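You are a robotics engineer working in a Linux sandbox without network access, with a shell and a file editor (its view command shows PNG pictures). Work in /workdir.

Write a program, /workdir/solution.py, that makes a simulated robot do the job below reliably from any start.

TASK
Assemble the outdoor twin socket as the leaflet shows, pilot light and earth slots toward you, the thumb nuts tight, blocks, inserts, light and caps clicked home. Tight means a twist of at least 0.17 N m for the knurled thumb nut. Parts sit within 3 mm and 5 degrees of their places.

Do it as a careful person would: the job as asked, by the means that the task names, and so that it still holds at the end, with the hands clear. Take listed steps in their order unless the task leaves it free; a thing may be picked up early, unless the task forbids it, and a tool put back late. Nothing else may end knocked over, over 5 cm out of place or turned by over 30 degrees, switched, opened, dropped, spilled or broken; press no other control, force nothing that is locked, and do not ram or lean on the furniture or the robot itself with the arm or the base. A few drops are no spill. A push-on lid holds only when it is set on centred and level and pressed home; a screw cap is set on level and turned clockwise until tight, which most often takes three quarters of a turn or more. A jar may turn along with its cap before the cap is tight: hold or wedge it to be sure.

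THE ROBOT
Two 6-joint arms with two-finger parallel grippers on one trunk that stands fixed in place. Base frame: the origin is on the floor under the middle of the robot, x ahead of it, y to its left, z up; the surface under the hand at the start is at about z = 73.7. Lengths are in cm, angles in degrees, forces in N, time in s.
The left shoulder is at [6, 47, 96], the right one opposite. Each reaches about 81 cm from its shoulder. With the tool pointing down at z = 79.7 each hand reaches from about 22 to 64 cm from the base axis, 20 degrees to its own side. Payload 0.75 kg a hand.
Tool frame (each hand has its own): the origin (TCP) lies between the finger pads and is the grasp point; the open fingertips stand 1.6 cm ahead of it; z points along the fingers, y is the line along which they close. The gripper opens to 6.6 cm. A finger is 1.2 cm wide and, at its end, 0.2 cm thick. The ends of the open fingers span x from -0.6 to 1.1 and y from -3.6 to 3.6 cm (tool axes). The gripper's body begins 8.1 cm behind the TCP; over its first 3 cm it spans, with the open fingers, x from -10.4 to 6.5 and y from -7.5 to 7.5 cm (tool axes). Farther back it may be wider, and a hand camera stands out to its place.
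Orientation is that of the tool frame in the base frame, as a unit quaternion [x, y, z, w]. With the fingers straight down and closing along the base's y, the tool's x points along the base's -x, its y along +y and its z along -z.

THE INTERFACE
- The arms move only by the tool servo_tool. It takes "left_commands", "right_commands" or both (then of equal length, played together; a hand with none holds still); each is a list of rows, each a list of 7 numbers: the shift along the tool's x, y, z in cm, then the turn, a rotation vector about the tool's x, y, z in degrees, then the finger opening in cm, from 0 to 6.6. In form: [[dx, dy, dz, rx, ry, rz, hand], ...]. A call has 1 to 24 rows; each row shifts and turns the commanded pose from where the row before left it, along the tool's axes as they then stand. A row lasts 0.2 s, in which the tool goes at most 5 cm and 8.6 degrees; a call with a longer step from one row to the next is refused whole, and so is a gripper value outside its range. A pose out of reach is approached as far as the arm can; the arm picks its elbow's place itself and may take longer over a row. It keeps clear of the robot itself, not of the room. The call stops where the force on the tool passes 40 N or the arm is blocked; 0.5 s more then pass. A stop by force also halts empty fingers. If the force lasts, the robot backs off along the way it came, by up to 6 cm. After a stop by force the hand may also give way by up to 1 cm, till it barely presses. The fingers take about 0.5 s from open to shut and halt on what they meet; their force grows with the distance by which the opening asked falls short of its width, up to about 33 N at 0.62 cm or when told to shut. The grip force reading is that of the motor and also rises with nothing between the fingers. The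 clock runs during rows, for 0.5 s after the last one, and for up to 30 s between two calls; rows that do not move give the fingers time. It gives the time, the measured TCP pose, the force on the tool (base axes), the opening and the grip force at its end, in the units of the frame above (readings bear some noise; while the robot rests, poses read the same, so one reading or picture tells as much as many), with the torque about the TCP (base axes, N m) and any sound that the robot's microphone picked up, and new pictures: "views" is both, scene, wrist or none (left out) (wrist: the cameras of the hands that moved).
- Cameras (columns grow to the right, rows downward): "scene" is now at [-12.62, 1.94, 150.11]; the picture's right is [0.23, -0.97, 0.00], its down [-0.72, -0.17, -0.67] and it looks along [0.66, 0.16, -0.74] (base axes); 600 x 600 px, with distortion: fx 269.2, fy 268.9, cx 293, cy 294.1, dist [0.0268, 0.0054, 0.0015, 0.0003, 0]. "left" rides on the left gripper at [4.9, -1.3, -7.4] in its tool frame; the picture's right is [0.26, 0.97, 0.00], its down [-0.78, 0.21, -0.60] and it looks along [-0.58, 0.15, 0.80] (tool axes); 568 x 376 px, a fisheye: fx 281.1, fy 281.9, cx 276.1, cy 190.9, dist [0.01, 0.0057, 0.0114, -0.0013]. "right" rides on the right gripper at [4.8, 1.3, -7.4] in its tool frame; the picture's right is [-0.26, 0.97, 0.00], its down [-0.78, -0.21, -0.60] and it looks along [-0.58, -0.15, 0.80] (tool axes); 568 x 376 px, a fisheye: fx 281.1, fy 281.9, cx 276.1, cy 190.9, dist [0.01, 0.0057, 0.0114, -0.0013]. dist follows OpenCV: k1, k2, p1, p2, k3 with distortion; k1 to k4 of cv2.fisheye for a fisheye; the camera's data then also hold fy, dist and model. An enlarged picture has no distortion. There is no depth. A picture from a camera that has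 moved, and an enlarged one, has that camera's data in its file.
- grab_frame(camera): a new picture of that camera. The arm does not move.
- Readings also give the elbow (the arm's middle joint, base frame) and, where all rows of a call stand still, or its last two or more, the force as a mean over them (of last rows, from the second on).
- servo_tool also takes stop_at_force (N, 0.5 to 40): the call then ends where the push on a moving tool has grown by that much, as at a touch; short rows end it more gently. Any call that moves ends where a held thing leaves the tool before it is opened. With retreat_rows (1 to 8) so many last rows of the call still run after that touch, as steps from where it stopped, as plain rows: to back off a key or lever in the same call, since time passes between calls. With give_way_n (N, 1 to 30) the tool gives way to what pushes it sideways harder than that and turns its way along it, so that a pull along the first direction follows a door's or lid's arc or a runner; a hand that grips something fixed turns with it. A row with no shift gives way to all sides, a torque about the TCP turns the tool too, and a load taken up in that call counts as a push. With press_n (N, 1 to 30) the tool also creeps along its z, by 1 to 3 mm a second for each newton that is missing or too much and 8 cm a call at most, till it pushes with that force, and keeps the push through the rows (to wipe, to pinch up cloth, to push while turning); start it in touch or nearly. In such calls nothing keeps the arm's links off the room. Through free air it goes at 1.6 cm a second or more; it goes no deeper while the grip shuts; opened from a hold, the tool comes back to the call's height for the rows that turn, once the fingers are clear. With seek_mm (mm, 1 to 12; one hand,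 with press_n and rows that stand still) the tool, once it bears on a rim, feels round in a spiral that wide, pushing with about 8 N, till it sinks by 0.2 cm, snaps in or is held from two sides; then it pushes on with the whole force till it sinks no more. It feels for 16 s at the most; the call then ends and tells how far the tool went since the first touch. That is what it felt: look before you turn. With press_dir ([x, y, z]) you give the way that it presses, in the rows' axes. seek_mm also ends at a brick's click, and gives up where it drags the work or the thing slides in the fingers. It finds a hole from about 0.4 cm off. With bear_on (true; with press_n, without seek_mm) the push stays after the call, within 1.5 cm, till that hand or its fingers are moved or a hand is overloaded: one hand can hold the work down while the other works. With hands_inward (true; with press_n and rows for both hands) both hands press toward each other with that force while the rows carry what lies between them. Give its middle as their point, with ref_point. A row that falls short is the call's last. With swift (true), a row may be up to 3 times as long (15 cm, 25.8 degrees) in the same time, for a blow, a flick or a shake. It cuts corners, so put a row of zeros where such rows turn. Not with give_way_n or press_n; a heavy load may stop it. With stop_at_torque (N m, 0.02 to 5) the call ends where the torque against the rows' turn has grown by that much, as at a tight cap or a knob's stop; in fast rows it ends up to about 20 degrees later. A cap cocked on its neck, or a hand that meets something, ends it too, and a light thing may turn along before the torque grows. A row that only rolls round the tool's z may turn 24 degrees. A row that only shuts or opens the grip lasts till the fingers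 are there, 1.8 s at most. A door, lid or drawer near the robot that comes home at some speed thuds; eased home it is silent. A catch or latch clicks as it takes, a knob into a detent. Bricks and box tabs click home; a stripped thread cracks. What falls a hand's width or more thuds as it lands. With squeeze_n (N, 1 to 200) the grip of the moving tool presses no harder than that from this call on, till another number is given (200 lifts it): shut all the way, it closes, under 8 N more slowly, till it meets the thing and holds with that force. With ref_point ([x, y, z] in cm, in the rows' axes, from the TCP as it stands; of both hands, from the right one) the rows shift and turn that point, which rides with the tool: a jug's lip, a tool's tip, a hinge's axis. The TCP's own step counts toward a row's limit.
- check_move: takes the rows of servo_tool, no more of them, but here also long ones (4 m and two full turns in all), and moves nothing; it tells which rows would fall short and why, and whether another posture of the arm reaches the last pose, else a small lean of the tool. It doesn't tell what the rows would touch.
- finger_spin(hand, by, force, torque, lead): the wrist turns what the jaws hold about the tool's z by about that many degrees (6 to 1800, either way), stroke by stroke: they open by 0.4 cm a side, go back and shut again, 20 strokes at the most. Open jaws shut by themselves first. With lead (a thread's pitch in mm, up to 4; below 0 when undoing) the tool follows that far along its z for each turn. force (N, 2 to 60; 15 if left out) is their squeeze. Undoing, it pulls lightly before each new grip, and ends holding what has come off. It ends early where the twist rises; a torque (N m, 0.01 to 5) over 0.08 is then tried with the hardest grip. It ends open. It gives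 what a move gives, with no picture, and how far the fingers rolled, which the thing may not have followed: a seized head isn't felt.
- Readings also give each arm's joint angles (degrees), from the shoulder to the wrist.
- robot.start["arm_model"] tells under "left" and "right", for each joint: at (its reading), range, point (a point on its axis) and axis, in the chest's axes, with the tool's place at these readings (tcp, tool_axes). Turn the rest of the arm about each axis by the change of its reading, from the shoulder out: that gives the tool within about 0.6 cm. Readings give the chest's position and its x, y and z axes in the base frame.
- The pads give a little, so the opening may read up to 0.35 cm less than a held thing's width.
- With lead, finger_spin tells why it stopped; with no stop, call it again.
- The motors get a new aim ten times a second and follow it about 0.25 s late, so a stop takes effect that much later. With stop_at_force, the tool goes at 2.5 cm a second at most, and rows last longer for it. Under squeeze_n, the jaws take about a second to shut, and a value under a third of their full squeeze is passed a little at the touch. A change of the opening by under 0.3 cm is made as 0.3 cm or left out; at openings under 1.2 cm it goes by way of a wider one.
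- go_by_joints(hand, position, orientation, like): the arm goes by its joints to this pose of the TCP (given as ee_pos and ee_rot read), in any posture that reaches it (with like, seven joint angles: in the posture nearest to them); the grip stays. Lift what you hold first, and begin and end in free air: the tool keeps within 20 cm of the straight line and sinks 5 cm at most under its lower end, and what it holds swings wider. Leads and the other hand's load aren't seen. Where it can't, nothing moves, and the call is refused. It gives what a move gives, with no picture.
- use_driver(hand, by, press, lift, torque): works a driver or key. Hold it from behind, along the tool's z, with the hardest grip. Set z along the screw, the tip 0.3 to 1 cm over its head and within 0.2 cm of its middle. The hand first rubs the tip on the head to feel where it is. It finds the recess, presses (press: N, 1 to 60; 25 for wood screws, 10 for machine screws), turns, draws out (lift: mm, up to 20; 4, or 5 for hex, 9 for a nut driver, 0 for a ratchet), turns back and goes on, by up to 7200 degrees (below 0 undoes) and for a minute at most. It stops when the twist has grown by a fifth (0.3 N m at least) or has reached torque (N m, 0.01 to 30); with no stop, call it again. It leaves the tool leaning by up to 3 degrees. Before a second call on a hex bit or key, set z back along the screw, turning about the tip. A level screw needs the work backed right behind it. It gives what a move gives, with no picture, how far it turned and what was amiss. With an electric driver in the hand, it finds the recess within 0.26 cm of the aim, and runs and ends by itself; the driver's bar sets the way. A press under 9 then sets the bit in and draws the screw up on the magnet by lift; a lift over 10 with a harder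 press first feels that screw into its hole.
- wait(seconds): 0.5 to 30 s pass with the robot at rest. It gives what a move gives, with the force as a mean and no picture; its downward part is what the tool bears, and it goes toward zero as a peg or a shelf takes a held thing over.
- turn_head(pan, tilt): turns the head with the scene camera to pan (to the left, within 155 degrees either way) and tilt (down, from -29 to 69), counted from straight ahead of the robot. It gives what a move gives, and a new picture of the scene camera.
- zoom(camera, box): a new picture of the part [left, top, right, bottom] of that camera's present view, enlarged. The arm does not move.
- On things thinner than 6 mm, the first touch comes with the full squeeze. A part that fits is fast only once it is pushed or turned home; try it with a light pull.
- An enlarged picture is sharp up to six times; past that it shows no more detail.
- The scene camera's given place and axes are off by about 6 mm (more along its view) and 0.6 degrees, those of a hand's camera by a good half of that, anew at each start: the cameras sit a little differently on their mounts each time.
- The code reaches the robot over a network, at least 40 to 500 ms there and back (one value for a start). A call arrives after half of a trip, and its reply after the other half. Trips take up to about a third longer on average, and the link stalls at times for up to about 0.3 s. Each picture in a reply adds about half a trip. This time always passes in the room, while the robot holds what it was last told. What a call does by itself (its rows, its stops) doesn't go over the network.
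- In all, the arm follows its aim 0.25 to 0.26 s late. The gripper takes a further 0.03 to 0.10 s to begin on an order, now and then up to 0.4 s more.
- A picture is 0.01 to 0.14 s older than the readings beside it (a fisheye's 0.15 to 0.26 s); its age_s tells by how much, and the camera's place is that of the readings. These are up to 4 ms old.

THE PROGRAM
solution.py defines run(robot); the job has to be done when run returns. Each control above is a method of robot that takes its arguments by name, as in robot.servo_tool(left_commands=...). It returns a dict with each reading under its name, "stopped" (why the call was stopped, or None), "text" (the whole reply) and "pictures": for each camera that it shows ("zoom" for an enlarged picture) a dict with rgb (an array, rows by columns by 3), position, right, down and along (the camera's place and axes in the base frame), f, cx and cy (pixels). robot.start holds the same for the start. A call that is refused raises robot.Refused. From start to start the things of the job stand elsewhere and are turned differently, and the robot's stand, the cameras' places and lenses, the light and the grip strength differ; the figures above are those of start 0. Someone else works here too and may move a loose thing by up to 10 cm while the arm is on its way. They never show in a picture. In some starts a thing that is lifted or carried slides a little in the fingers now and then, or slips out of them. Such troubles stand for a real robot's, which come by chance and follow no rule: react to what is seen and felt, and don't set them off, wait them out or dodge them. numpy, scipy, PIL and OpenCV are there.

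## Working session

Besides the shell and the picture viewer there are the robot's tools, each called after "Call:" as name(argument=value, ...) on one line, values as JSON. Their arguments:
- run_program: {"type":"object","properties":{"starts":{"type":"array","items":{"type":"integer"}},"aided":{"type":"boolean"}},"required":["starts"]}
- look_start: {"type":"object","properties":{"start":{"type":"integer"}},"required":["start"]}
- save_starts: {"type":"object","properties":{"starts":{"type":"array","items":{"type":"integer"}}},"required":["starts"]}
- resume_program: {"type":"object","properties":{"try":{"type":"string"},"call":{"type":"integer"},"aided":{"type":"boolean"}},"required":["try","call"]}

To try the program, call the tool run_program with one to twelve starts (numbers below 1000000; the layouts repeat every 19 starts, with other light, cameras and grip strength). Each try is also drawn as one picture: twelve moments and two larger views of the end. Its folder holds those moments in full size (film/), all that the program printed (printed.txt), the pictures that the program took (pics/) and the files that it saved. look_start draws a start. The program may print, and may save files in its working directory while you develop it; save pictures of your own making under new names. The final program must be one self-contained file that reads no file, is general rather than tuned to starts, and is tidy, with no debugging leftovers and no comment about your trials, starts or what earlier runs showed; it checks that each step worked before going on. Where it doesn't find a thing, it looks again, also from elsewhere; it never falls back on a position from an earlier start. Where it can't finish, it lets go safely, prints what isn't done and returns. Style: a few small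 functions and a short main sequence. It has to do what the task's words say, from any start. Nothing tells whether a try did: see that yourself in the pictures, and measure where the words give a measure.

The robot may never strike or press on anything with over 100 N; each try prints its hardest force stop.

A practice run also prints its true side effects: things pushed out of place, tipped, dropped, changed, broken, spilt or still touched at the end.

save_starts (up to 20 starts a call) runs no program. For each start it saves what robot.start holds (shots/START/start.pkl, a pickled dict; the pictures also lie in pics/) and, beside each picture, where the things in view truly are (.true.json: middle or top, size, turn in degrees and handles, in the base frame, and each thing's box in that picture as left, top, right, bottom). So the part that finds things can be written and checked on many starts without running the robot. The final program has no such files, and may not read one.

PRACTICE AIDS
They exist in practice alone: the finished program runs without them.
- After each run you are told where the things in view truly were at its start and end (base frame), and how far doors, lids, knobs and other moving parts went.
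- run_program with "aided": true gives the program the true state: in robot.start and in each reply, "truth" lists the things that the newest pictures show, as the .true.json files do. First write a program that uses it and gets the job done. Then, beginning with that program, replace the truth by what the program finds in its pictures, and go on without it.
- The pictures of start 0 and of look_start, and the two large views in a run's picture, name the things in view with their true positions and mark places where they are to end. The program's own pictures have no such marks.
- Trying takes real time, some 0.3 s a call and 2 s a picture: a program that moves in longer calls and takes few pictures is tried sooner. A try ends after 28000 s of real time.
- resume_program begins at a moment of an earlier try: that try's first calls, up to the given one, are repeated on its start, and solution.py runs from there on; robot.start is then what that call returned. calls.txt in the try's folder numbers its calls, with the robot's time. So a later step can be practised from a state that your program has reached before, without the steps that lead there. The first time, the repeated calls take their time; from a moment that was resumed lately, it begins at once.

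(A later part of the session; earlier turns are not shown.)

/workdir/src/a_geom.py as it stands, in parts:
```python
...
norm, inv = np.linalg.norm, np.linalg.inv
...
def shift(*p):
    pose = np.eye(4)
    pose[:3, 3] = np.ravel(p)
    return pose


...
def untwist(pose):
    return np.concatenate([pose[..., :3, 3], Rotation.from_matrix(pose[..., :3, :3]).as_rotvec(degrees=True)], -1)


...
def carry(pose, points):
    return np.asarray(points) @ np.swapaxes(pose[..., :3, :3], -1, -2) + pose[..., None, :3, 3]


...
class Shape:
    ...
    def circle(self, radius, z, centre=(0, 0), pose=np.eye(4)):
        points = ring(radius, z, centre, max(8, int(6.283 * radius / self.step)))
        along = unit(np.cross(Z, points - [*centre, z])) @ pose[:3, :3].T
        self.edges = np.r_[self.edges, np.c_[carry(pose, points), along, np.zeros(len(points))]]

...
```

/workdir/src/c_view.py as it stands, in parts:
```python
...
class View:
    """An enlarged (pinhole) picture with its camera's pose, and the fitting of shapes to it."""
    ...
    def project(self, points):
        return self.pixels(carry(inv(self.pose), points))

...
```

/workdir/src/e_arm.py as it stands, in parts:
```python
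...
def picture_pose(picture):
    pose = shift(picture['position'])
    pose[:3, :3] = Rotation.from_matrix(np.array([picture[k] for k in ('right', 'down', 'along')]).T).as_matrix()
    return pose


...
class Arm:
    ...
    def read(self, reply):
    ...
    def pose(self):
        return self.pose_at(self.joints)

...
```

```bash
cd /workdir && cat src/c_view.py src/d_models.py src/e_arm.py && cat dev/env.py dev/tools.py dev/e5.py
```

```text
# ---------------------------------------------------------------- seeing

class View:
    """An enlarged (pinhole) picture with its camera's pose, and the fitting of shapes to it."""

    def __init__(self, picture, pose, covers=()):
        self.rgb, self.pose, self.covers = picture['rgb'], pose, list(covers)
        self.f, self.centre = picture['f'], np.array([picture['cx'], picture['cy']]) - .5
        self.size = np.array(self.rgb.shape[1::-1])
        self.tone = cv2.GaussianBlur(self.rgb.astype(np.float32), (0, 0), .9)
        self.maps = {}

    def pixels(self, points):
        """Where points that are given in the camera's frame show."""
        return points[..., :2] / np.maximum(points[..., 2:], .1) * self.f + self.centre

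    def project(self, points):
        return self.pixels(carry(inv(self.pose), points))

    def on_plane(self, pixels, height):
        pixels = np.atleast_2d(pixels)
        rays = np.c_[(pixels - self.centre) / self.f, np.ones(len(pixels))] @ self.pose[:3, :3].T
        return self.pose[:3, 3] + rays * (height - self.pose[2, 3]) / rays[:, 2:]

    def shows(self, points):
        """Which points of the base frame are in the picture and not covered by something else."""
        pixels = self.project(points)
        shown = ((pixels > 4) & (pixels < self.size - 5)).all(1)
        for shape, pose, grow in self.covers:
            back = inv(pose)
            shown[shown] = ~shape.hides((back @ self.pose)[:3, 3], carry(back, points[shown]), grow)
        return shown

    def visible(self, shape, pose):
        eye = (inv(pose) @ self.pose)[:3, 3]
        points, along = shape.outline(eye)
        keep = norm(np.cross(along, unit(points - eye)), axis=1) > .25
        keep[keep] = ~shape.hides(eye, points[keep])
        keep[keep] = self.shows(carry(pose, points[keep]))
        return points[keep], along[keep], keep

    def trace(self, pose, points, along):
        """Pixels and normals of edge samples, and how far each moves along its normal with a twist of the shape."""
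        seen = inv(self.pose) @ pose
        pixels = self.pixels(carry(seen, points))
        normals = unit(self.pixels(carry(seen, points + .01 * along)) - pixels) @ [[0, 1], [-1, 0]]
        moved = self.pixels(carry(seen @ NUDGES, points)) - pixels
        return pixels, normals, (moved * normals).sum(-1).T / NUDGE

    def edge_map(self, blur):
        """For eight directions, how much of an edge lies near each pixel."""
        if 0 not in self.maps:
            gx, gy = (cv2.Sobel(np.sqrt(self.tone + 12), cv2.CV_32F, *order, scale=2.25) for order in ((1, 0), (0, 1)))
            cos, sin = (cv2.GaussianBlur(m.sum(2), (0, 0), 1) for m in (gx * gx - gy * gy, 2 * gx * gy))
            power = np.hypot(cos, sin) + 1e-6
            gain = 1 / (power + 3.) * (.6 + .4 * power / (power + 150.))
            self.maps[0] = [(gain * (2 * (cos * np.cos(a) + sin * np.sin(a)) - power)).clip(0).astype(np.float32)
                            for a in np.arange(8) * np.pi / 4]
        if blur not in self.maps:
            reach = np.ones((2 * int(blur / 2) + 1,) * 2, np.uint8)
            self.maps[blur] = np.array([cv2.convertScaleAbs(cv2.GaussianBlur(cv2.dilate(m, reach), (0, 0), blur / 2), alpha=255)
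                                        for m in self.maps[0]])
        return self.maps[blur]

    def support(self, pixels, normals, blur):
        """Mean edge strength (0 to 1) under these samples."""
        bins = np.round(np.arctan2(normals[..., 1], normals[..., 0]) * 8 / np.pi).astype(int) % 8
        spots = np.clip(pixels + .5, 0, self.size - 1).astype(int)
        return self.edge_map(blur)[bins, spots[..., 1], spots[..., 0]].mean(-1) / 255

    def search(self, shape, guess, cov, tries=1500):
        """Draws poses round the guess and narrows down on those whose edges lie on the picture's."""
        points, along, _ = self.visible(shape, guess)
        if len(points) < 12:
            return []
        pick = np.linspace(0, len(points) - 1, min(len(points), 160)).astype(int)
        points = points[pick]
        _, normals, slope = self.trace(guess, points, along[pick])
        root = np.linalg.cholesky(cov)
        _, gain, axes = np.linalg.svd(slope @ root / np.sqrt(len(points)), full_matrices=False)
        root = root @ axes.T
        draws, width = np.zeros((1, 6)), 1.2
        for blur in (12, 12, 6, 6, 3, 3):
            fresh = draws[RNG.integers(len(draws), size=tries)] + width * RNG.normal(size=(tries, 6))
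            draws = np.r_[draws, fresh]
            poses = guess @ twist(draws @ root.T)
            score = self.support(self.pixels(carry(inv(self.pose) @ poses, points)), normals, blur)
            best = np.argsort(.002 * (draws ** 2).sum(1) - score)[:tries // 60]
            draws, poses, width = draws[best], poses[best], np.minimum(.35 * blur / (gain + 1e-9), .6)
        return [poses[0], poses[np.argmax(norm((draws - draws[0]) * gain, axis=1))]]

    def offsets(self, pixels, normals, reach):
        """Distance from each sample to the likeliest edge along its normal, and that edge's contrast."""
        steps = np.arange(-2 * reach - 3, 2 * reach + 4) / 2
        spots = pixels[:, None] + normals[:, None] * steps[:, None]
        aside = 1.5 * normals[:, None] @ [[0, 1], [-1, 0]]
        left, mid, right = (cv2.remap(self.tone, (spots + k * aside).astype(np.float32), None, cv2.INTER_CUBIC,
                                      borderMode=cv2.BORDER_REPLICATE) for k in (-1, 0, 1))
        profile = (left + mid + right) / 3
        rise = norm(profile[:, 2:] - profile[:, :-2], axis=2)
        before, peak, after = rise[:, :-2], rise[:, 1:-1], rise[:, 2:]
        contrast = (peak - norm(right - left, axis=2)[:, 2:-2] / 2).clip(0) * (peak >= before) * (peak >= after)
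        contrast *= 9 / np.sqrt(profile[:, 2:-2].mean(2).clip(0) + 12)
        best = np.arange(len(pixels)), np.argmax(contrast / (contrast + 8) * np.exp(-(steps[2:-2] / reach) ** 2), 1)
        fine = .25 * (after[best] - before[best]) / np.maximum(2 * peak[best] - before[best] - after[best], 1e-6)
        return steps[2:-2][best[1]] + fine.clip(-.5, .5), contrast[best]

    def refine(self, shape, pose, guess, cov):
        """Least squares on the edges, held to the guess by its covariance."""
        prior = inv(cov)
        for k, reach in enumerate((6, 5, 4, 3, 3, 2, 2)):
            if k in (0, 3):
                points, along, _ = self.visible(shape, pose)
            if len(points) < 12:
                return Fit(guess, 0 * prior, 0., 0., 0)
            pixels, normals, slope = self.trace(pose, points, along)
            miss, contrast = self.offsets(pixels, normals, reach)
            clear, step = contrast ** 2 / (contrast ** 2 + 2.), np.zeros(6)
            for scale in (reach, reach / 2, reach / 4):
                weight = clear ** 3 / (1 + ((miss - slope @ step) / scale) ** 2) ** 2
                info = slope.T @ (slope * weight[:, None]) / (.3 + .01 * weight.sum())
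                pull = slope.T @ (weight * miss) / (.3 + .01 * weight.sum())
                step = np.linalg.solve(info + prior, pull + prior @ untwist(inv(pose) @ guess))
            pose = pose @ twist(step)
        match = np.mean(clear * np.exp(-((miss - slope @ step) / 1.5) ** 2))
        away = untwist(inv(pose) @ guess)
        return Fit(pose, info, match, match - .002 * away @ prior @ away, len(points))

    def locate(self, shape, guess, cov, tries=1500):
        starts = [guess] + self.search(shape, guess, cov, tries)
        return max((self.refine(shape, start, guess, cov) for start in starts), key=lambda fit: fit.score)


Fit = __import__('collections').namedtuple('Fit', 'pose info match score count')
NUDGE = 1e-3
NUDGES = twist(NUDGE * np.eye(6))
RNG = np.random.default_rng(0)


# ---------------------------------------------------------------- the kit, in the frame of the box

BOX_TOP, STUD_TOP, FLOOR = 5.6, 7.33, .21
STUDS = [(a * 4.1, b * 7.6) for a, b in ((-1, 1), (1, -1), (1, 1), (-1, -1))]
SEATS = {'red': 4.4, 'blue': 0., 'green': -4.4}


def box_shape():
    s = Shape(.45)
    s.brick((-5, 5), (-8.5, 8.5), (0, FLOOR))
    for a in SIGNS:
        s.brick((a * 5, a * 4.69), (-8.5, 8.5), (FLOOR, BOX_TOP))
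        s.brick((-1.24, 1.24), (a * 8.5, a * 8.19), (FLOOR, 2.8))
        for b in SIGNS:
            s.brick((a * 1.24, a * 4.69), (b * 8.5, b * 8.19), (FLOOR, BOX_TOP))
            s.brick((a * 3.19, a * 4.69), (b * 6.69, b * 8.19), (FLOOR, BOX_TOP))
    s.fuse()
    s.edges = s.edges[s.edges[:, 2] > np.where(abs(s.edges[:, 0]) < 1.3, 2.7, BOX_TOP - .01)]
    for stud in STUDS:
        s.drum(.235, BOX_TOP, STUD_TOP, stud)
    for y in SEATS.values():
        s.loop(rect(1.155, 1.66, .92, (0, y)))
        s.loop(rect(.745, 1.24, FLOOR + .02, (0, y)))
        s.circle(.79, FLOOR + .02, (2.295, y))
        for a in SIGNS:
            s.brick((a * 1.155, a * .95), (y - 1.66, y + 1.66), (FLOOR, .92), False)
            s.brick((-1.155, 1.155), (y + a * 1.66, y + a * 1.45), (FLOOR, .92), False)
    return s


BOX = box_shape()


# ---------------------------------------------------------------- cameras and arms

def picture_pose(picture):
    pose = shift(picture['position'])
    pose[:3, :3] = Rotation.from_matrix(np.array([picture[k] for k in ('right', 'down', 'along')]).T).as_matrix()
    return pose


def enlarge(robot, camera, point, radius):
    """Enlarged picture of a ball round a point that is given in the camera's frame."""
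    lens = robot.start['pictures'][camera]
    off_axis = np.radians(angle(point, Z))
    middle = unit(point[:2]) * (off_axis if lens['model'] == 'fisheye' else np.tan(off_axis)) * lens['f']
    size = np.array(lens['rgb'].shape[1::-1])
    half = np.clip(lens['f'] * np.arctan(radius / norm(point)), size[0] / 12, min(size[1] / 2 - 1, lens['f'] * .7))
    middle = np.clip(middle + [lens['cx'], lens['cy']], half, size - half)
    return robot.zoom(camera=camera, box=[int(v) for v in (*(middle - half), *(middle + half))])['pictures']['zoom']


FRICTION = np.array([.28, .72, .40, .12, .10, .35])      # degrees by which a sliding joint trails its command
STIFFNESS = np.array([43., 265, 227, 10.4, 37, 10.4]) * 1.745      # N cm per degree


class Arm:
    """One arm, commanded in joint angles and calibrated against the jig."""

    def __init__(self, robot, side, base):
        self.robot, self.side, self.opening = robot, side, 6.6
        self.signs = np.array([-1, 1, 1, -1, 1, -1]) if side == 'left' else np.ones(6)
        self.read(robot.start)
        self.command, self.droop = self.joints.copy(), np.zeros(6)
        self.given_mount = inv(forward(side, self.joints)[0]) @ picture_pose(robot.start['pictures'][side])
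        self.first_base = self.base = base
        self.offsets, self.mount, self.eye_to_tool = np.zeros(6), self.given_mount, inv(self.given_mount)
        self.sightings, self.errors = [], np.zeros(18)
        self.prior = self.cov = np.diag(np.array([1.5, 1.5, 1.5, .1, .1, 1, 1.5, 1, 1, 3, 3, 3, .4, .4, .6, .4, .4, .4]) ** 2)

    def read(self, reply):
        get = lambda name: np.array(reply[f'{self.side}_{name}'], float)
        joints = np.delete(get('joint angles'), 2) * self.signs
        pose, slope = forward(self.side, joints)
        miss = (get('ee_pos') - pose[:3, 3]) @ pose[:3, :3]
        self.joints = joints + slope[:3].T @ np.linalg.solve(slope[:3] @ slope[:3].T + .04 * np.eye(3), miss)
        self.width, self.reply = float(get('width')), reply
        self.force, self.torque = get('force'), get('ft_torque')

    def camera_at(self, joints):
        """True camera pose, and its twist in the jig's frame for each unit of the calibration."""
        flange, slope = forward(self.side, joints + self.offsets)
        flange = self.base @ flange
        return flange @ self.mount, np.c_[np.eye(6), adjoint(flange) @ slope, adjoint(flange @ self.mount)]

    def pose_at(self, joints):
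        return self.camera_at(joints)[0] @ self.eye_to_tool

    @property
    def pose(self):
        return self.pose_at(self.joints)

    def joints_at(self, pose):
        return joints_for(self.side, inv(self.base) @ pose @ inv(self.mount @ self.eye_to_tool)) - self.offsets

    def learn(self, view, fit):
        """Takes in one more sighting of the jig and fits the base, the joints' zeros and the camera's mount anew."""
        noise = inv(fit.info + 1e-3 * np.eye(6)) + doubt([.02] * 3 + [.05] * 3, view.pose)
        self.sightings.append((view.joints, inv(view.pose) @ fit.pose, inv(noise)))
        for _ in range(3):
            info, pull = inv(self.prior), -inv(self.prior) @ self.errors
            for joints, seen, weight in self.sightings:
                camera, slope = self.camera_at(joints)
                miss = untwist(camera @ seen)
                weight = weight / (1 + miss @ weight @ miss / 30) ** .5
                info, pull = info + slope.T @ weight @ slope, pull - slope.T @ weight @ miss
            self.cov = inv(info)
            self.errors += self.cov @ pull
            self.base, self.offsets = twist(self.errors[:6]) @ self.first_base, self.errors[6:12].copy()
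            self.mount = self.given_mount @ twist(self.errors[12:])

    def look(self, point, radius):
        picture = enlarge(self.robot, self.side, carry(inv(self.camera_at(self.joints)[0]), [point])[0], radius)
        joints = joints_for(self.side, picture_pose(picture) @ inv(self.given_mount))
        pose, slope = self.camera_at(joints)
        view = View(picture, pose)
        view.joints, view.cov = joints, slope @ self.cov @ slope.T
        return view

    def play(self, commands, pace=1., **options):
        """Sends these joint commands as rows, with more rows between them where they lie far apart."""
        rows, pose = [], forward(self.side, self.command)[0]
        for goal in commands:
            while True:
                speed = forward(self.side, self.command)[1] @ (goal - self.command)
                steps = np.ceil(max(norm(speed[:3]) / 5, norm(speed[3:]) / 15, abs(goal - self.command).max() / 15) / pace + 1e-9)
                self.command = self.command + (goal - self.command) / steps
                last, pose = pose, forward(self.side, self.command)[0]
                rows.append([*map(float, untwist(inv(last) @ pose)), float(self.opening)])
                if steps == 1:
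                    break
        for k in range(0, len(rows), 24):
            self.read(self.robot.servo_tool(**{f'{self.side}_commands': rows[k:k + 24], "swift": True, **options}))
            if self.reply['stopped']:
                print('STOPPED', self.reply['stopped'])
import glob
for _f in sorted(glob.glob('/workdir/src/*.py'))+['/workdir/dev/tools.py']:
    exec(compile(open(_f).read(),_f,'exec'))
import pickle,sys,time,glob
sys.path.insert(0,'/workdir/dev')
from mont import mont
np.set_printoptions(precision=3,suppress=True,linewidth=170)
def cam_pose(c):
    T=shift(c['position']); T[:3,:3]=Rotation.from_matrix(np.array([c['right'],c['down'],c['along']]).T).as_matrix(); return T
def draw(v,items,scale=1,gamma=.7,crop=None):
    im=(255*(v.rgb[...,::-1]/255.)**gamma).astype('u1'); o=np.zeros(2)
    pts=[v.project(carry(p,v.visible(s,p)[0])) for s,p in items]
    if crop:
        a=np.vstack(pts); c=(a.min(0)+a.max(0))/2; h=np.ptp(a,axis=0).max()*.58; o=c-h; scale=crop/(2*h)
        im=cv2.warpAffine(im,np.array([[scale,0,-o[0]*scale],[0,scale,-o[1]*scale]]),(crop,crop),flags=cv2.INTER_CUBIC)
    else: im=cv2.warpAffine(im,np.array([[scale,0,0],[0,scale,0.]]),tuple((v.size*scale).astype(int)),flags=cv2.INTER_CUBIC)
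    for k,a in enumerate(pts):
        for u in a: cv2.circle(im,tuple(((u-o)*scale*16).astype(int)),12,[(0,255,0),(255,0,255),(0,255,255)][k%3],-1,cv2.LINE_AA,4)
    return im
def fit_dims(make,par,obs,fixed=(),iters=6,reach0=5,cov=None,sig=.3):
    """obs: list of [view,pose]; joint fit of dims and poses"""
    names=[k for k in par if k not in fixed]; par=dict(par)
    for it in range(iters):
        reach=max(2,reach0-it); S=make(**par); Ss=[make(**{**par,k:par[k]+1e-4}) for k in names]
        H=np.eye(len(names))/sig**2; g=np.zeros(len(names)); keep=[]; res=[]
        for o in obs:
            v,T=o[:2]; P,A,m=v.visible(S,T); px,n,J=v.trace(T,P,A); eye=(inv(T)@v.pose)[:3,3]
            D=np.array([((v.project(carry(T,s.outline(eye)[0][m]))-px)*n).sum(1)/1e-4 if len(s.edges)==len(S.edges) else 0*px[:,0] for s in Ss]).T
            e,c=v.offsets(px,n,reach); w=(c**2/(c**2+2))**3/(1+(e/(reach/2))**2)**2
            Hp=inv(J.T@(J*w[:,None])+inv(doubt([1,1,1,3,3,3]) if cov is None else cov)); B=D.T@(J*w[:,None]); gp=J.T@(w*e)
            H+=D.T@(D*w[:,None])-B@Hp@B.T; g+=D.T@(w*e)-B@Hp@gp; keep.append((Hp,B,gp)); res.append(np.sqrt((w*e*e).sum()/w.sum()))
        d=np.linalg.solve(H,g)
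        for o,(Hp,B,gp) in zip(obs,keep): o[1]=o[1]@twist(Hp@(gp-B.T@d))
        for k,x in zip(names,d): par[k]+=x
    sd=np.sqrt(np.diag(inv(H)))
    print('rms',np.mean(res).round(3),', '.join('%s=%.3f%s'%(k,par[k],'?' if s>.02 else '') for k,s in zip(names,sd)))
    return par
import pickle,time
np.set_printoptions(precision=2,suppress=True,linewidth=200)
DOWN=turn(Y,180)
def okq(A,T):
    q=A.joints_at(T)
    return q[2]>42 and abs(q[3])<120 and 20<q[4]<120 and abs(q[5])<165 and q[1]<68
def run(robot):
    tr=robot.start['truth']; tr=tr['things'] if isinstance(tr,dict) else tr
    pn=[t for t in tr if 'panel' in t['name']][0]; g=[t for t in tr if 'gasket' in t['name']][0]
    d=np.array(pn['centre'])-g['centre']; a=np.degrees(np.arctan2(d[1],d[0]))
    J=shift(*pn['centre'][:2],pn['foot_top_z'][0]-1.2)@turn(Z,a)@shift(-5,-24,0); B=inv(J)
    L=Arm(robot,'left',B); R=Arm(robot,'right',B)
    def go(A,T,hold=3): A.play([A.joints_at(T)-A.droop]*(1+hold))
    park={'left':B@shift(25,66,108)@DOWN,'right':B@shift(25,-62,108)@DOWN}
    go(R,park['right'],0)
    out=dict(J=J,truth=tr,finger=[],own=[],parts=[],settle=[])
    r=robot.turn_head(pan=5,tilt=15); H=picture_pose(r['pictures']['scene'])
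    for roll,op in ((0,6.6),(0,0),(45,0),(90,0),(90,6.6)):
        T=shift(24,0,134)@turn(Y,24)@turn(X,90)@turn(Z,180+roll)
        print(joints_for('left',T)); L.opening=op; L.play([joints_for('left',T)]*5)
        Tm=forward('left',L.joints)[0]
        out['finger'].append((enlarge(robot,'scene',carry(inv(H)@Tm,[[0,0,-3.5]])[0],8),Tm,L.width))
    go(L,park['left'],0)
    rng=np.random.default_rng(0)
    for A in (L,R):
        sh=carry(B,[SHOULDER[A.side]])[0]
        def views(c,n,dist,zmin,vz=-.6):
            az0=np.degrees(np.arctan2(*(c-sh)[1::-1])); ps=[]
            for roll in np.linspace(-150,150,n):
              for k in range(500):
                az=rng.uniform(-70,70)
                Rt=turn(Z,az0+az)@turn(Y,-rng.uniform(-10,45))@turn(Z,roll-az)@DOWN
                v=(Rt@A.mount)[:3,2]
                if v[2]>vz: continue
                T=shift(c-v*rng.uniform(*dist)-Rt[:3,0]*-.5)@Rt
                if T[2,3]>zmin and okq(A,T): ps.append(T); break
            return ps
        az0=np.degrees(np.arctan2(*(-sh)[1::-1])); via=turn(Z,az0)@shift(-12,0,22)@turn(Y,-20)@DOWN
        go(A,via,0)
        for T in views(3*Z,7,(10,16),12.5):
            go(A,T); v=A.look(3*Z,12); f=v.locate(BOX,np.eye(4),v.cov+doubt([.1]*3+[.2]*3)); A.learn(v,f)
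            print(A.side,A.reply['time'],f.match,untwist(f.pose),A.errors)
        go(A,via)
        for op in (0,1.5,3,4.5,6.6):
            A.opening=op; A.play([A.command]*3); v=A.look(A.pose[:3,3],6)
            out['own'].append(dict(side=A.side,rgb=v.rgb,f=v.f,cx=v.centre[0]+.5,cy=v.centre[1]+.5,width=A.width,mount=A.mount,given=A.given_mount))
        seen=set()
        for t in tr:
            c=carry(B,[t['centre']])[0]
            if (c[1]>0)!=(A is L) or (t['name'],t['tilt']) in seen or 'red t' in t['name']: continue
            if 'insert' not in t['name'] and c[0]>8: continue
            seen.add((t['name'],t['tilt'])); big=t['size'][0]>10
            for T in views(c,4,(8,12) if big else (6,9),9 if abs(c[1])<15 and abs(c[0])<13 else 5.5,-.55):
                go(A,shift(0,0,4)@A.pose,0); go(A,shift(0,0,4)@T,0); go(A,T)
                v=A.look(c,max(t['size'])*.6+.3)
                out['parts'].append(dict(t=t,side=A.side,rgb=v.rgb,f=v.f,cx=v.centre[0]+.5,cy=v.centre[1]+.5,pose=v.pose))
        go(A,shift(0,0,6)@A.pose,0); go(A,via,0)
        if A is L:
          for k in range(6):
            T=shift(rng.uniform(-3,3),rng.uniform(0,6),14)@turn(Z,az0)@turn(Y,-20)@turn(Z,rng.uniform(-60,60))@DOWN; q=A.joints_at(T)
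            s=np.sign(q-A.joints); c=q-A.droop+s*FRICTION; A.play([c]*4)
            for it in range(5):
                e=A.joints-q; print('settle',k,it,e,A.pose[:3,3]-T[:3,3],A.droop)
                if it==4: break
                m=np.ones(6) if k%2 else abs(e)>np.array([.03,.03,.04,.08,.08,.15])
                A.droop=A.droop+e*m; c=q-A.droop+s*FRICTION; b=c-s*m*(2*FRICTION+.5)
                A.play([b,b,c,c,c])
        go(A,park[A.side],0)
    pickle.dump(out,open('data.pkl','wb'))
```

```bash
cd /workdir && cat dev/mont.py && cat > /tmp/a.py <<'E'
exec(open('/workdir/dev/env.py').read())
D=pickle.load(open('runs/008_start3/data.pkl','rb'))
print(D['J'])
for i,p in enumerate(D['parts']):
    print(i,p['t']['name'],p['side'],p['rgb'].shape,round(p['f']),p['t']['tilt'],p['pose'][:3,3])
print(D['parts'][0]['t'])
for o in D['own']: print(o['side'],o['width'],o['rgb'].shape,o['f'],o['cx'],o['cy'])
for o in D['finger']: print(o[0]['rgb'].shape,o[0]['f'],o[2])
def sheet(ims,cols,s,name):
    ims=[cv2.resize(i[...,::-1],(s,s),interpolation=cv2.INTER_AREA) for i in ims]
    while len(ims)%cols: ims.append(0*ims[0])
    cv2.imwrite(name,np.vstack([np.hstack(ims[k:k+cols]) for k in range(0,len(ims),cols)]))
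sheet([p['rgb'] for p in D['parts'][:20]],5,320,'/tmp/p0.png')
sheet([p['rgb'] for p in D['parts'][20:]],5,320,'/tmp/p1.png')
sheet([o[0]['rgb'] for o in D['finger']]+[p['rgb'] for p in D['own']],5,340,'/tmp/p2.png')
E
python /tmp/a.py
```

```text
import sys,cv2,numpy as np
def mont(files,out,cols=2,rot=False,size=None):
    ims=[cv2.imread(f) if isinstance(f,str) else f for f in files]
    if rot: ims=[cv2.rotate(i,cv2.ROTATE_180) for i in ims]
    if size: ims=[cv2.resize(i,None,fx=size/max(i.shape[:2]),fy=size/max(i.shape[:2]),interpolation=cv2.INTER_AREA) for i in ims]
    h=max(i.shape[0] for i in ims); w=max(i.shape[1] for i in ims)
    rows=(len(ims)+cols-1)//cols
    M=np.zeros((rows*h,cols*w,3),np.uint8)
    for k,i in enumerate(ims):
        i=i.copy()
        if isinstance(files[k],str): cv2.putText(i,files[k].split('/')[-1][:-4],(3,12),0,0.45,(0,255,255),1)
        M[k//cols*h:k//cols*h+i.shape[0],k%cols*w:k%cols*w+i.shape[1]]=i
    cv2.imwrite(out,M)
if __name__=='__main__':
    import argparse
    a=argparse.ArgumentParser(); a.add_argument('f',nargs='+'); a.add_argument('-o',default='/tmp/m.png'); a.add_argument('-c',type=int,default=2); a.add_argument('-r',action='store_true'); a.add_argument('-s',type=int)
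    a=a.parse_args(); mont(a.f,a.o,a.c,a.r,a.s)
[[ 0.993  0.12   0.    48.858]
 [-0.12   0.993  0.     3.873]
 [ 0.     0.     1.    75.8  ]
 [ 0.     0.     0.     1.   ]]
0 orange gasket left (568, 568, 3) 466 0 [ 0.873 27.975 16.761]
1 orange gasket left (568, 568, 3) 428 0 [-16.47   32.509  15.726]
2 orange gasket left (568, 568, 3) 432 0 [-17.608  16.532  15.833]
3 orange gasket left (568, 568, 3) 508 0 [-1.774 16.625 18.946]
4 blue socket panel left (568, 568, 3) 458 0 [ 9.517 37.857 14.116]
5 blue socket panel left (568, 568, 3) 530 0 [-5.911 30.807 19.221]
6 blue socket panel left (568, 568, 3) 495 0 [-5.986 15.836 16.874]
7 blue socket panel left (568, 568, 3) 493 0 [10.986 16.214 19.688]
8 grey weather cap left (568, 568, 3) 1381 0 [-12.17    3.975  19.888]
9 grey weather cap left (568, 568, 3) 1373 0 [-12.295   9.89   17.776]
10 grey weather cap left (568, 568, 3) 1330 0 [-18.648  -2.253  17.646]
11 grey weather cap left (568, 568, 3) 1370 0 [-8.788 -2.235 19.36 ]
12 grey cable grommet right (568, 568, 3) 1646 0 [ -8.242 -10.369  19.938]
13 grey cable grommet right (568, 568, 3) 1642 0 [-20.104 -14.753  17.365]
14 grey cable grommet right (568, 568, 3) 1657 0 [ -9.445 -21.547  17.733]
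15 grey cable grommet right (568, 568, 3) 1648 0 [ -4.178 -14.722  18.132]
16 blue terminal block right (568, 568, 3) 1666 90 [-14.95  -11.295  13.959]
17 blue terminal block right (568, 568, 3) 1648 90 [-24.088 -24.278  17.21 ]
18 blue terminal block right (568, 568, 3) 1637 90 [-15.846 -29.032  15.308]
19 blue terminal block right (568, 568, 3) 1644 90 [ -6.637 -24.994  13.75 ]
20 green terminal block right (568, 568, 3) 1650 0 [-18.585 -13.579  16.055]
21 green terminal block right (568, 568, 3) 1659 0 [-23.075 -15.723  14.546]
22 green terminal block right (568, 568, 3) 1635 0 [-12.886 -25.293  15.306]
23 green terminal block right (568, 568, 3) 1644 0 [ -3.709 -15.664  16.602]
24 knurled thumb nut right (568, 568, 3) 1646 0 [  6.719 -10.608  18.451]
25 knurled thumb nut right (568, 568, 3) 1650 0 [ 11.408 -16.026  17.485]
26 cream socket insert right (568, 568, 3) 1528 68 [  6.195 -32.139  14.914]
27 cream socket insert right (568, 568, 3) 1646 68 [ -7.273 -30.456  14.992]
28 cream socket insert right (568, 568, 3) 1604 68 [ -5.698 -49.306  13.771]
29 cream socket insert right (568, 568, 3) 1644 68 [  9.903 -44.092  14.9  ]
30 cream socket insert right (568, 568, 3) 1456 0 [  9.703 -22.71   15.908]
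31 cream socket insert right (568, 568, 3) 1663 0 [  2.877 -21.666  15.832]
32 cream socket insert right (568, 568, 3) 1434 0 [  2.266 -34.436  13.397]
33 cream socket insert right (568, 568, 3) 1404 0 [ 18.285 -30.574  15.507]
34 red pilot light right (568, 568, 3) 1648 90 [ -4.121 -17.004  13.535]
35 red pilot light right (568, 568, 3) 1644 90 [-15.013 -31.341  14.46 ]
36 red pilot light right (568, 568, 3) 1639 90 [ -9.344 -33.144  15.591]
37 red pilot light right (568, 568, 3) 1648 90 [ -3.665 -23.141  18.021]
{'name': 'orange gasket', 'centre': [41.8, 28.9, 77.3], 'size': [17.0, 10.0, 0.5], 'yaw': -97.0, 'tilt': 0, 'foot_top_z': [77.0, 77.5]}
left 0.0 (568, 568, 3) 364.8 285.1 299.8
left 1.5 (568, 568, 3) 364.8 285.1 299.8
left 3.0 (568, 568, 3) 364.8 285.1 299.8
left 4.5 (568, 568, 3) 364.8 285.1 299.8
left 6.6 (568, 568, 3) 364.8 285.1 299.8
right 0.0 (568, 568, 3) 354.9 291.8 318.1
right 1.5 (568, 568, 3) 354.9 291.8 318.1
right 3.0 (568, 568, 3) 354.9 291.8 318.1
right 4.5 (568, 568, 3) 354.9 291.8 318.1
right 6.6 (568, 568, 3) 354.9 291.8 318.1
(600, 600, 3) 1580.5 6.6
(600, 600, 3) 1580.5 0.0
(600, 600, 3) 1580.5 0.0
(600, 600, 3) 1579.3 0.0
(600, 600, 3) 1579.3 6.56
```

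View /tmp/p0.png

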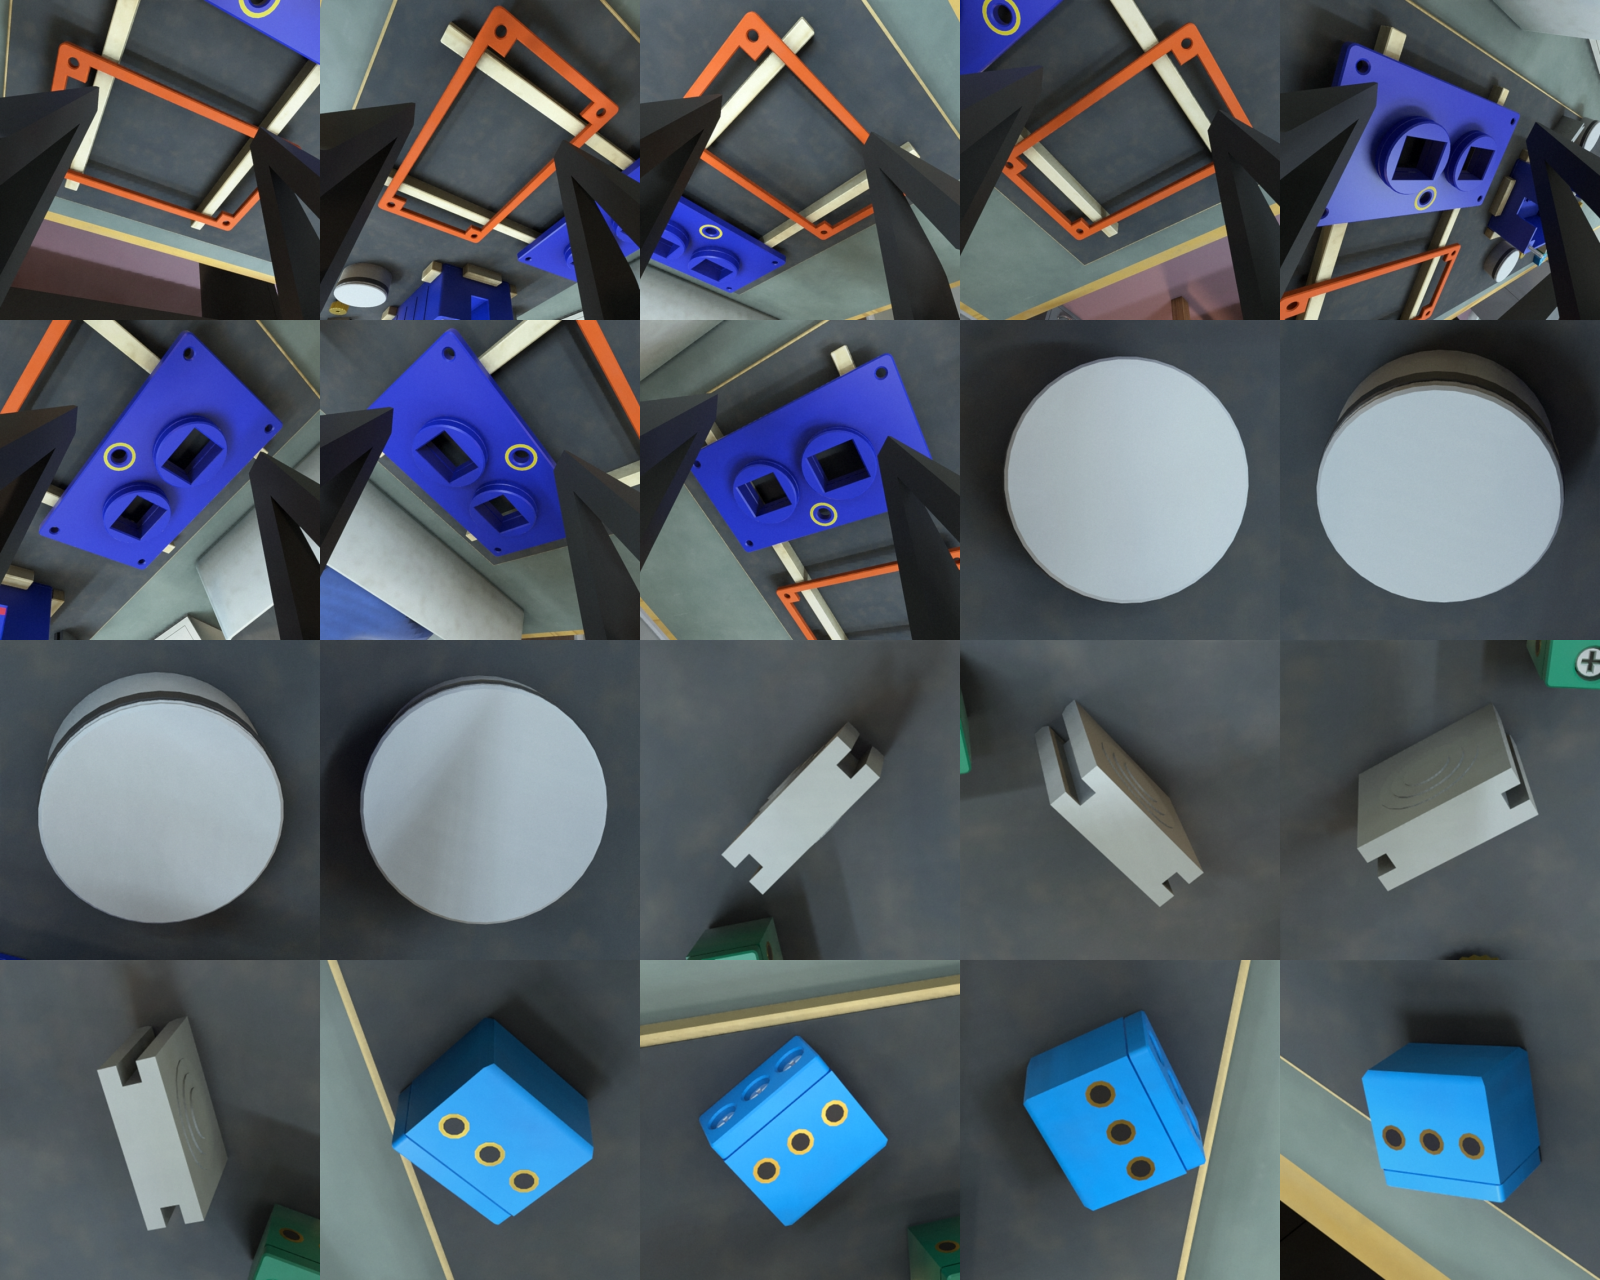

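View /tmp/p1.png

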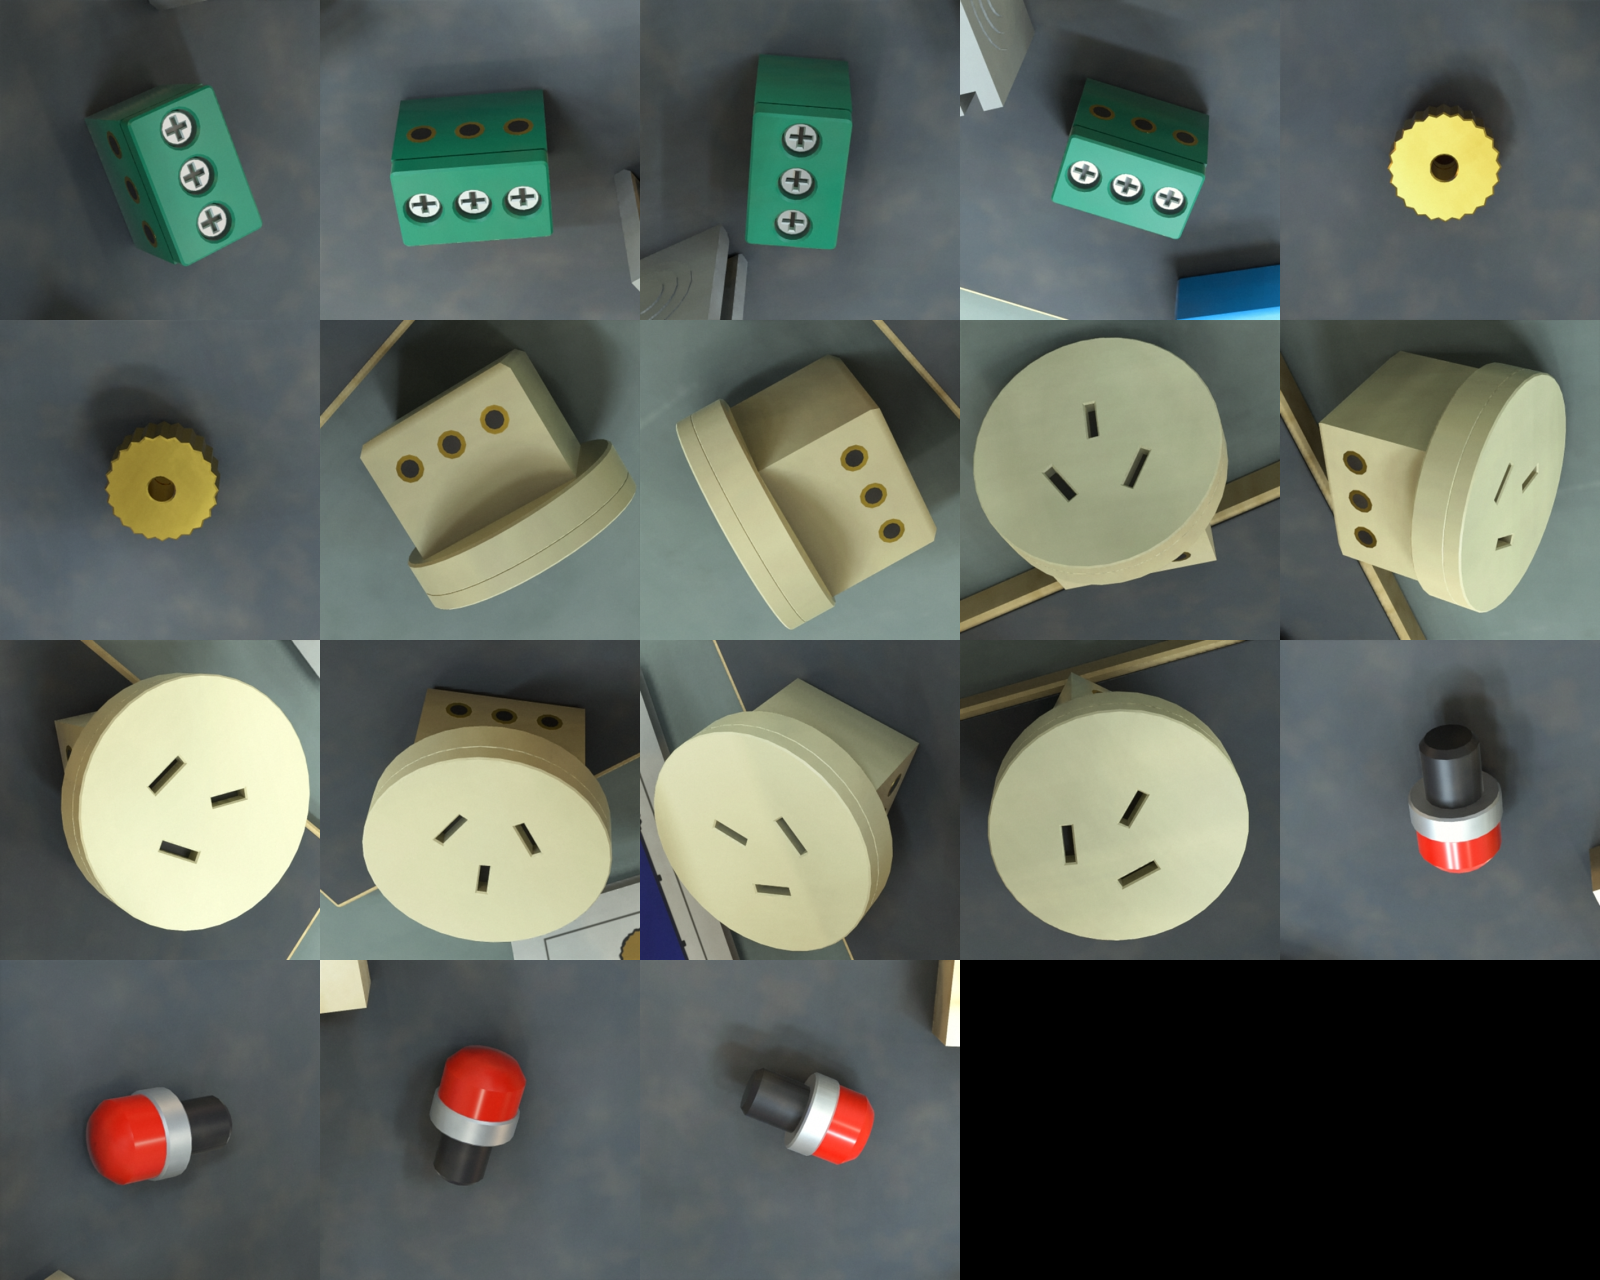

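View /tmp/p2.png

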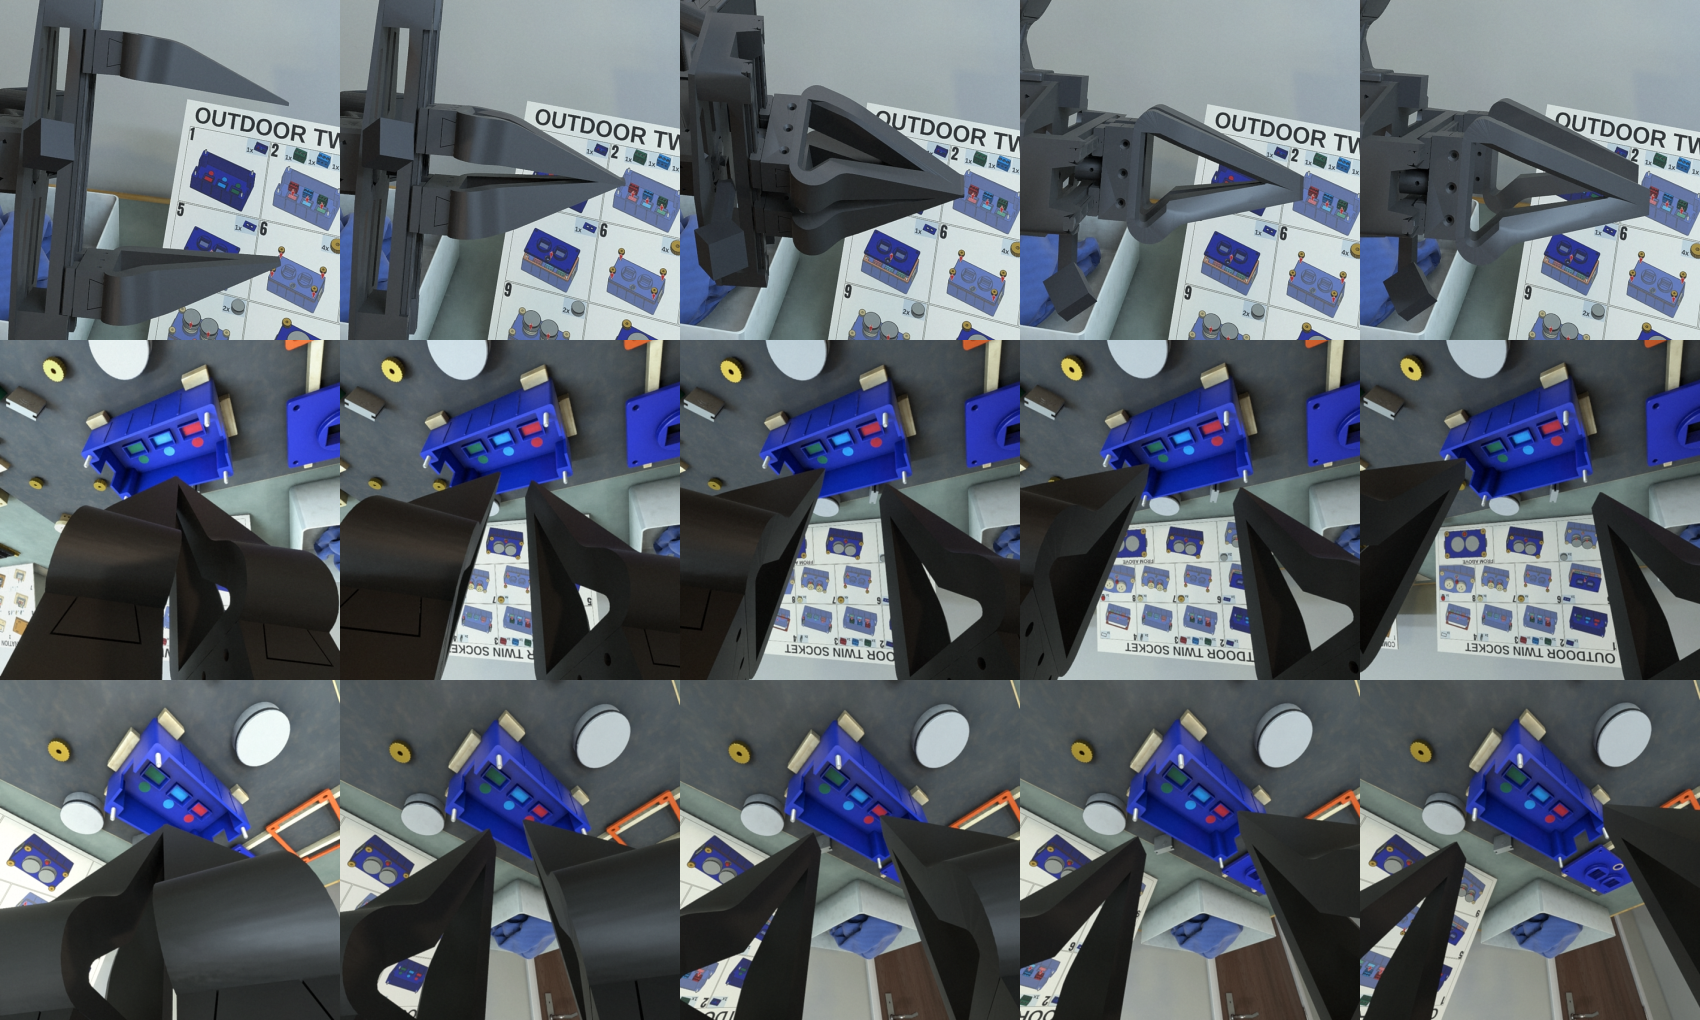

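```bash
cd /workdir && cat >> dev/tools.py <<'E'
def sheet(ims,cols,s=None,name='/tmp/m.png'):
    if s: ims=[cv2.resize(i,(s,s),interpolation=cv2.INTER_AREA) for i in ims]
    ims=list(ims)
    while len(ims)%cols: ims.append(0*ims[0])
    cv2.imwrite(name,np.vstack([np.hstack(ims[k:k+cols]) for k in range(0,len(ims),cols)]))
def ortho(v,T,xr,yr,ppc=60,gamma=.55,grid=1):
    """picture warped onto the plane z=0 of frame T"""
    xs=np.arange(xr[0],xr[1],1/ppc); ys=np.arange(yr[1],yr[0],-1/ppc); g=np.stack([*np.meshgrid(xs,ys),np.zeros((len(ys),len(xs)))],-1)
    u=v.project(carry(T,g.reshape(-1,3))).reshape(len(ys),len(xs),2).astype('f4')
    im=(255*(cv2.remap(v.rgb,u,None,cv2.INTER_CUBIC)[...,::-1]/255.)**gamma).astype('u1').copy()
    for x in np.arange(np.ceil(xr[0]/grid)*grid,xr[1],grid):
        cv2.putText(im,'%g'%x,(int((x-xr[0])*ppc)-4,12),0,.4,(0,255,255))
        for y in np.arange(np.ceil(yr[0]/grid)*grid,yr[1],grid):
            cv2.circle(im,(int(round((x-xr[0])*ppc)),int(round((yr[1]-y)*ppc))),1,(0,255,0),-1); cv2.putText(im,'%g'%y,(0,int((yr[1]-y)*ppc)+4),0,.4,(0,255,255))
    return im
def frame(o,x,y):
    T=shift(o); T[:3,:3]=np.array([x,y,np.cross(x,y)]).T; return T
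E
cat > /tmp/a.py <<'E'
exec(open('/workdir/dev/env.py').read())
D=pickle.load(open('runs/008_start3/data.pkl','rb'))
ims=[]
for i,ax in ((0,Y),(1,Y),(3,X),(4,X)):
    p,T,w=D['finger'][i]; v=View(p,inv(T)@picture_pose(p)); print(v.pose[:3,3])
    ims.append(ortho(v,frame([0,0,0],Z,ax),(-11,3),(-6,6),55))
sheet(ims,2)
for o in D['own'][::5]: print(untwist(o['mount']),untwist(o['given']))
E
python /tmp/a.py
```

```text
[41.143 -6.721 -1.794]
[41.095 -6.296 -1.58 ]
[ -5.816 -41.079  -1.688]
[ -6.41  -40.926  -1.542]
[  5.253  -1.448  -7.924 -31.629 -24.32   72.306] [  4.992  -1.315  -7.268 -31.219 -24.07   72.387]
[  4.502   1.416  -7.028 -25.84  -33.255 100.831] [  4.7     1.347  -7.359 -25.761 -33.475 100.783]
```

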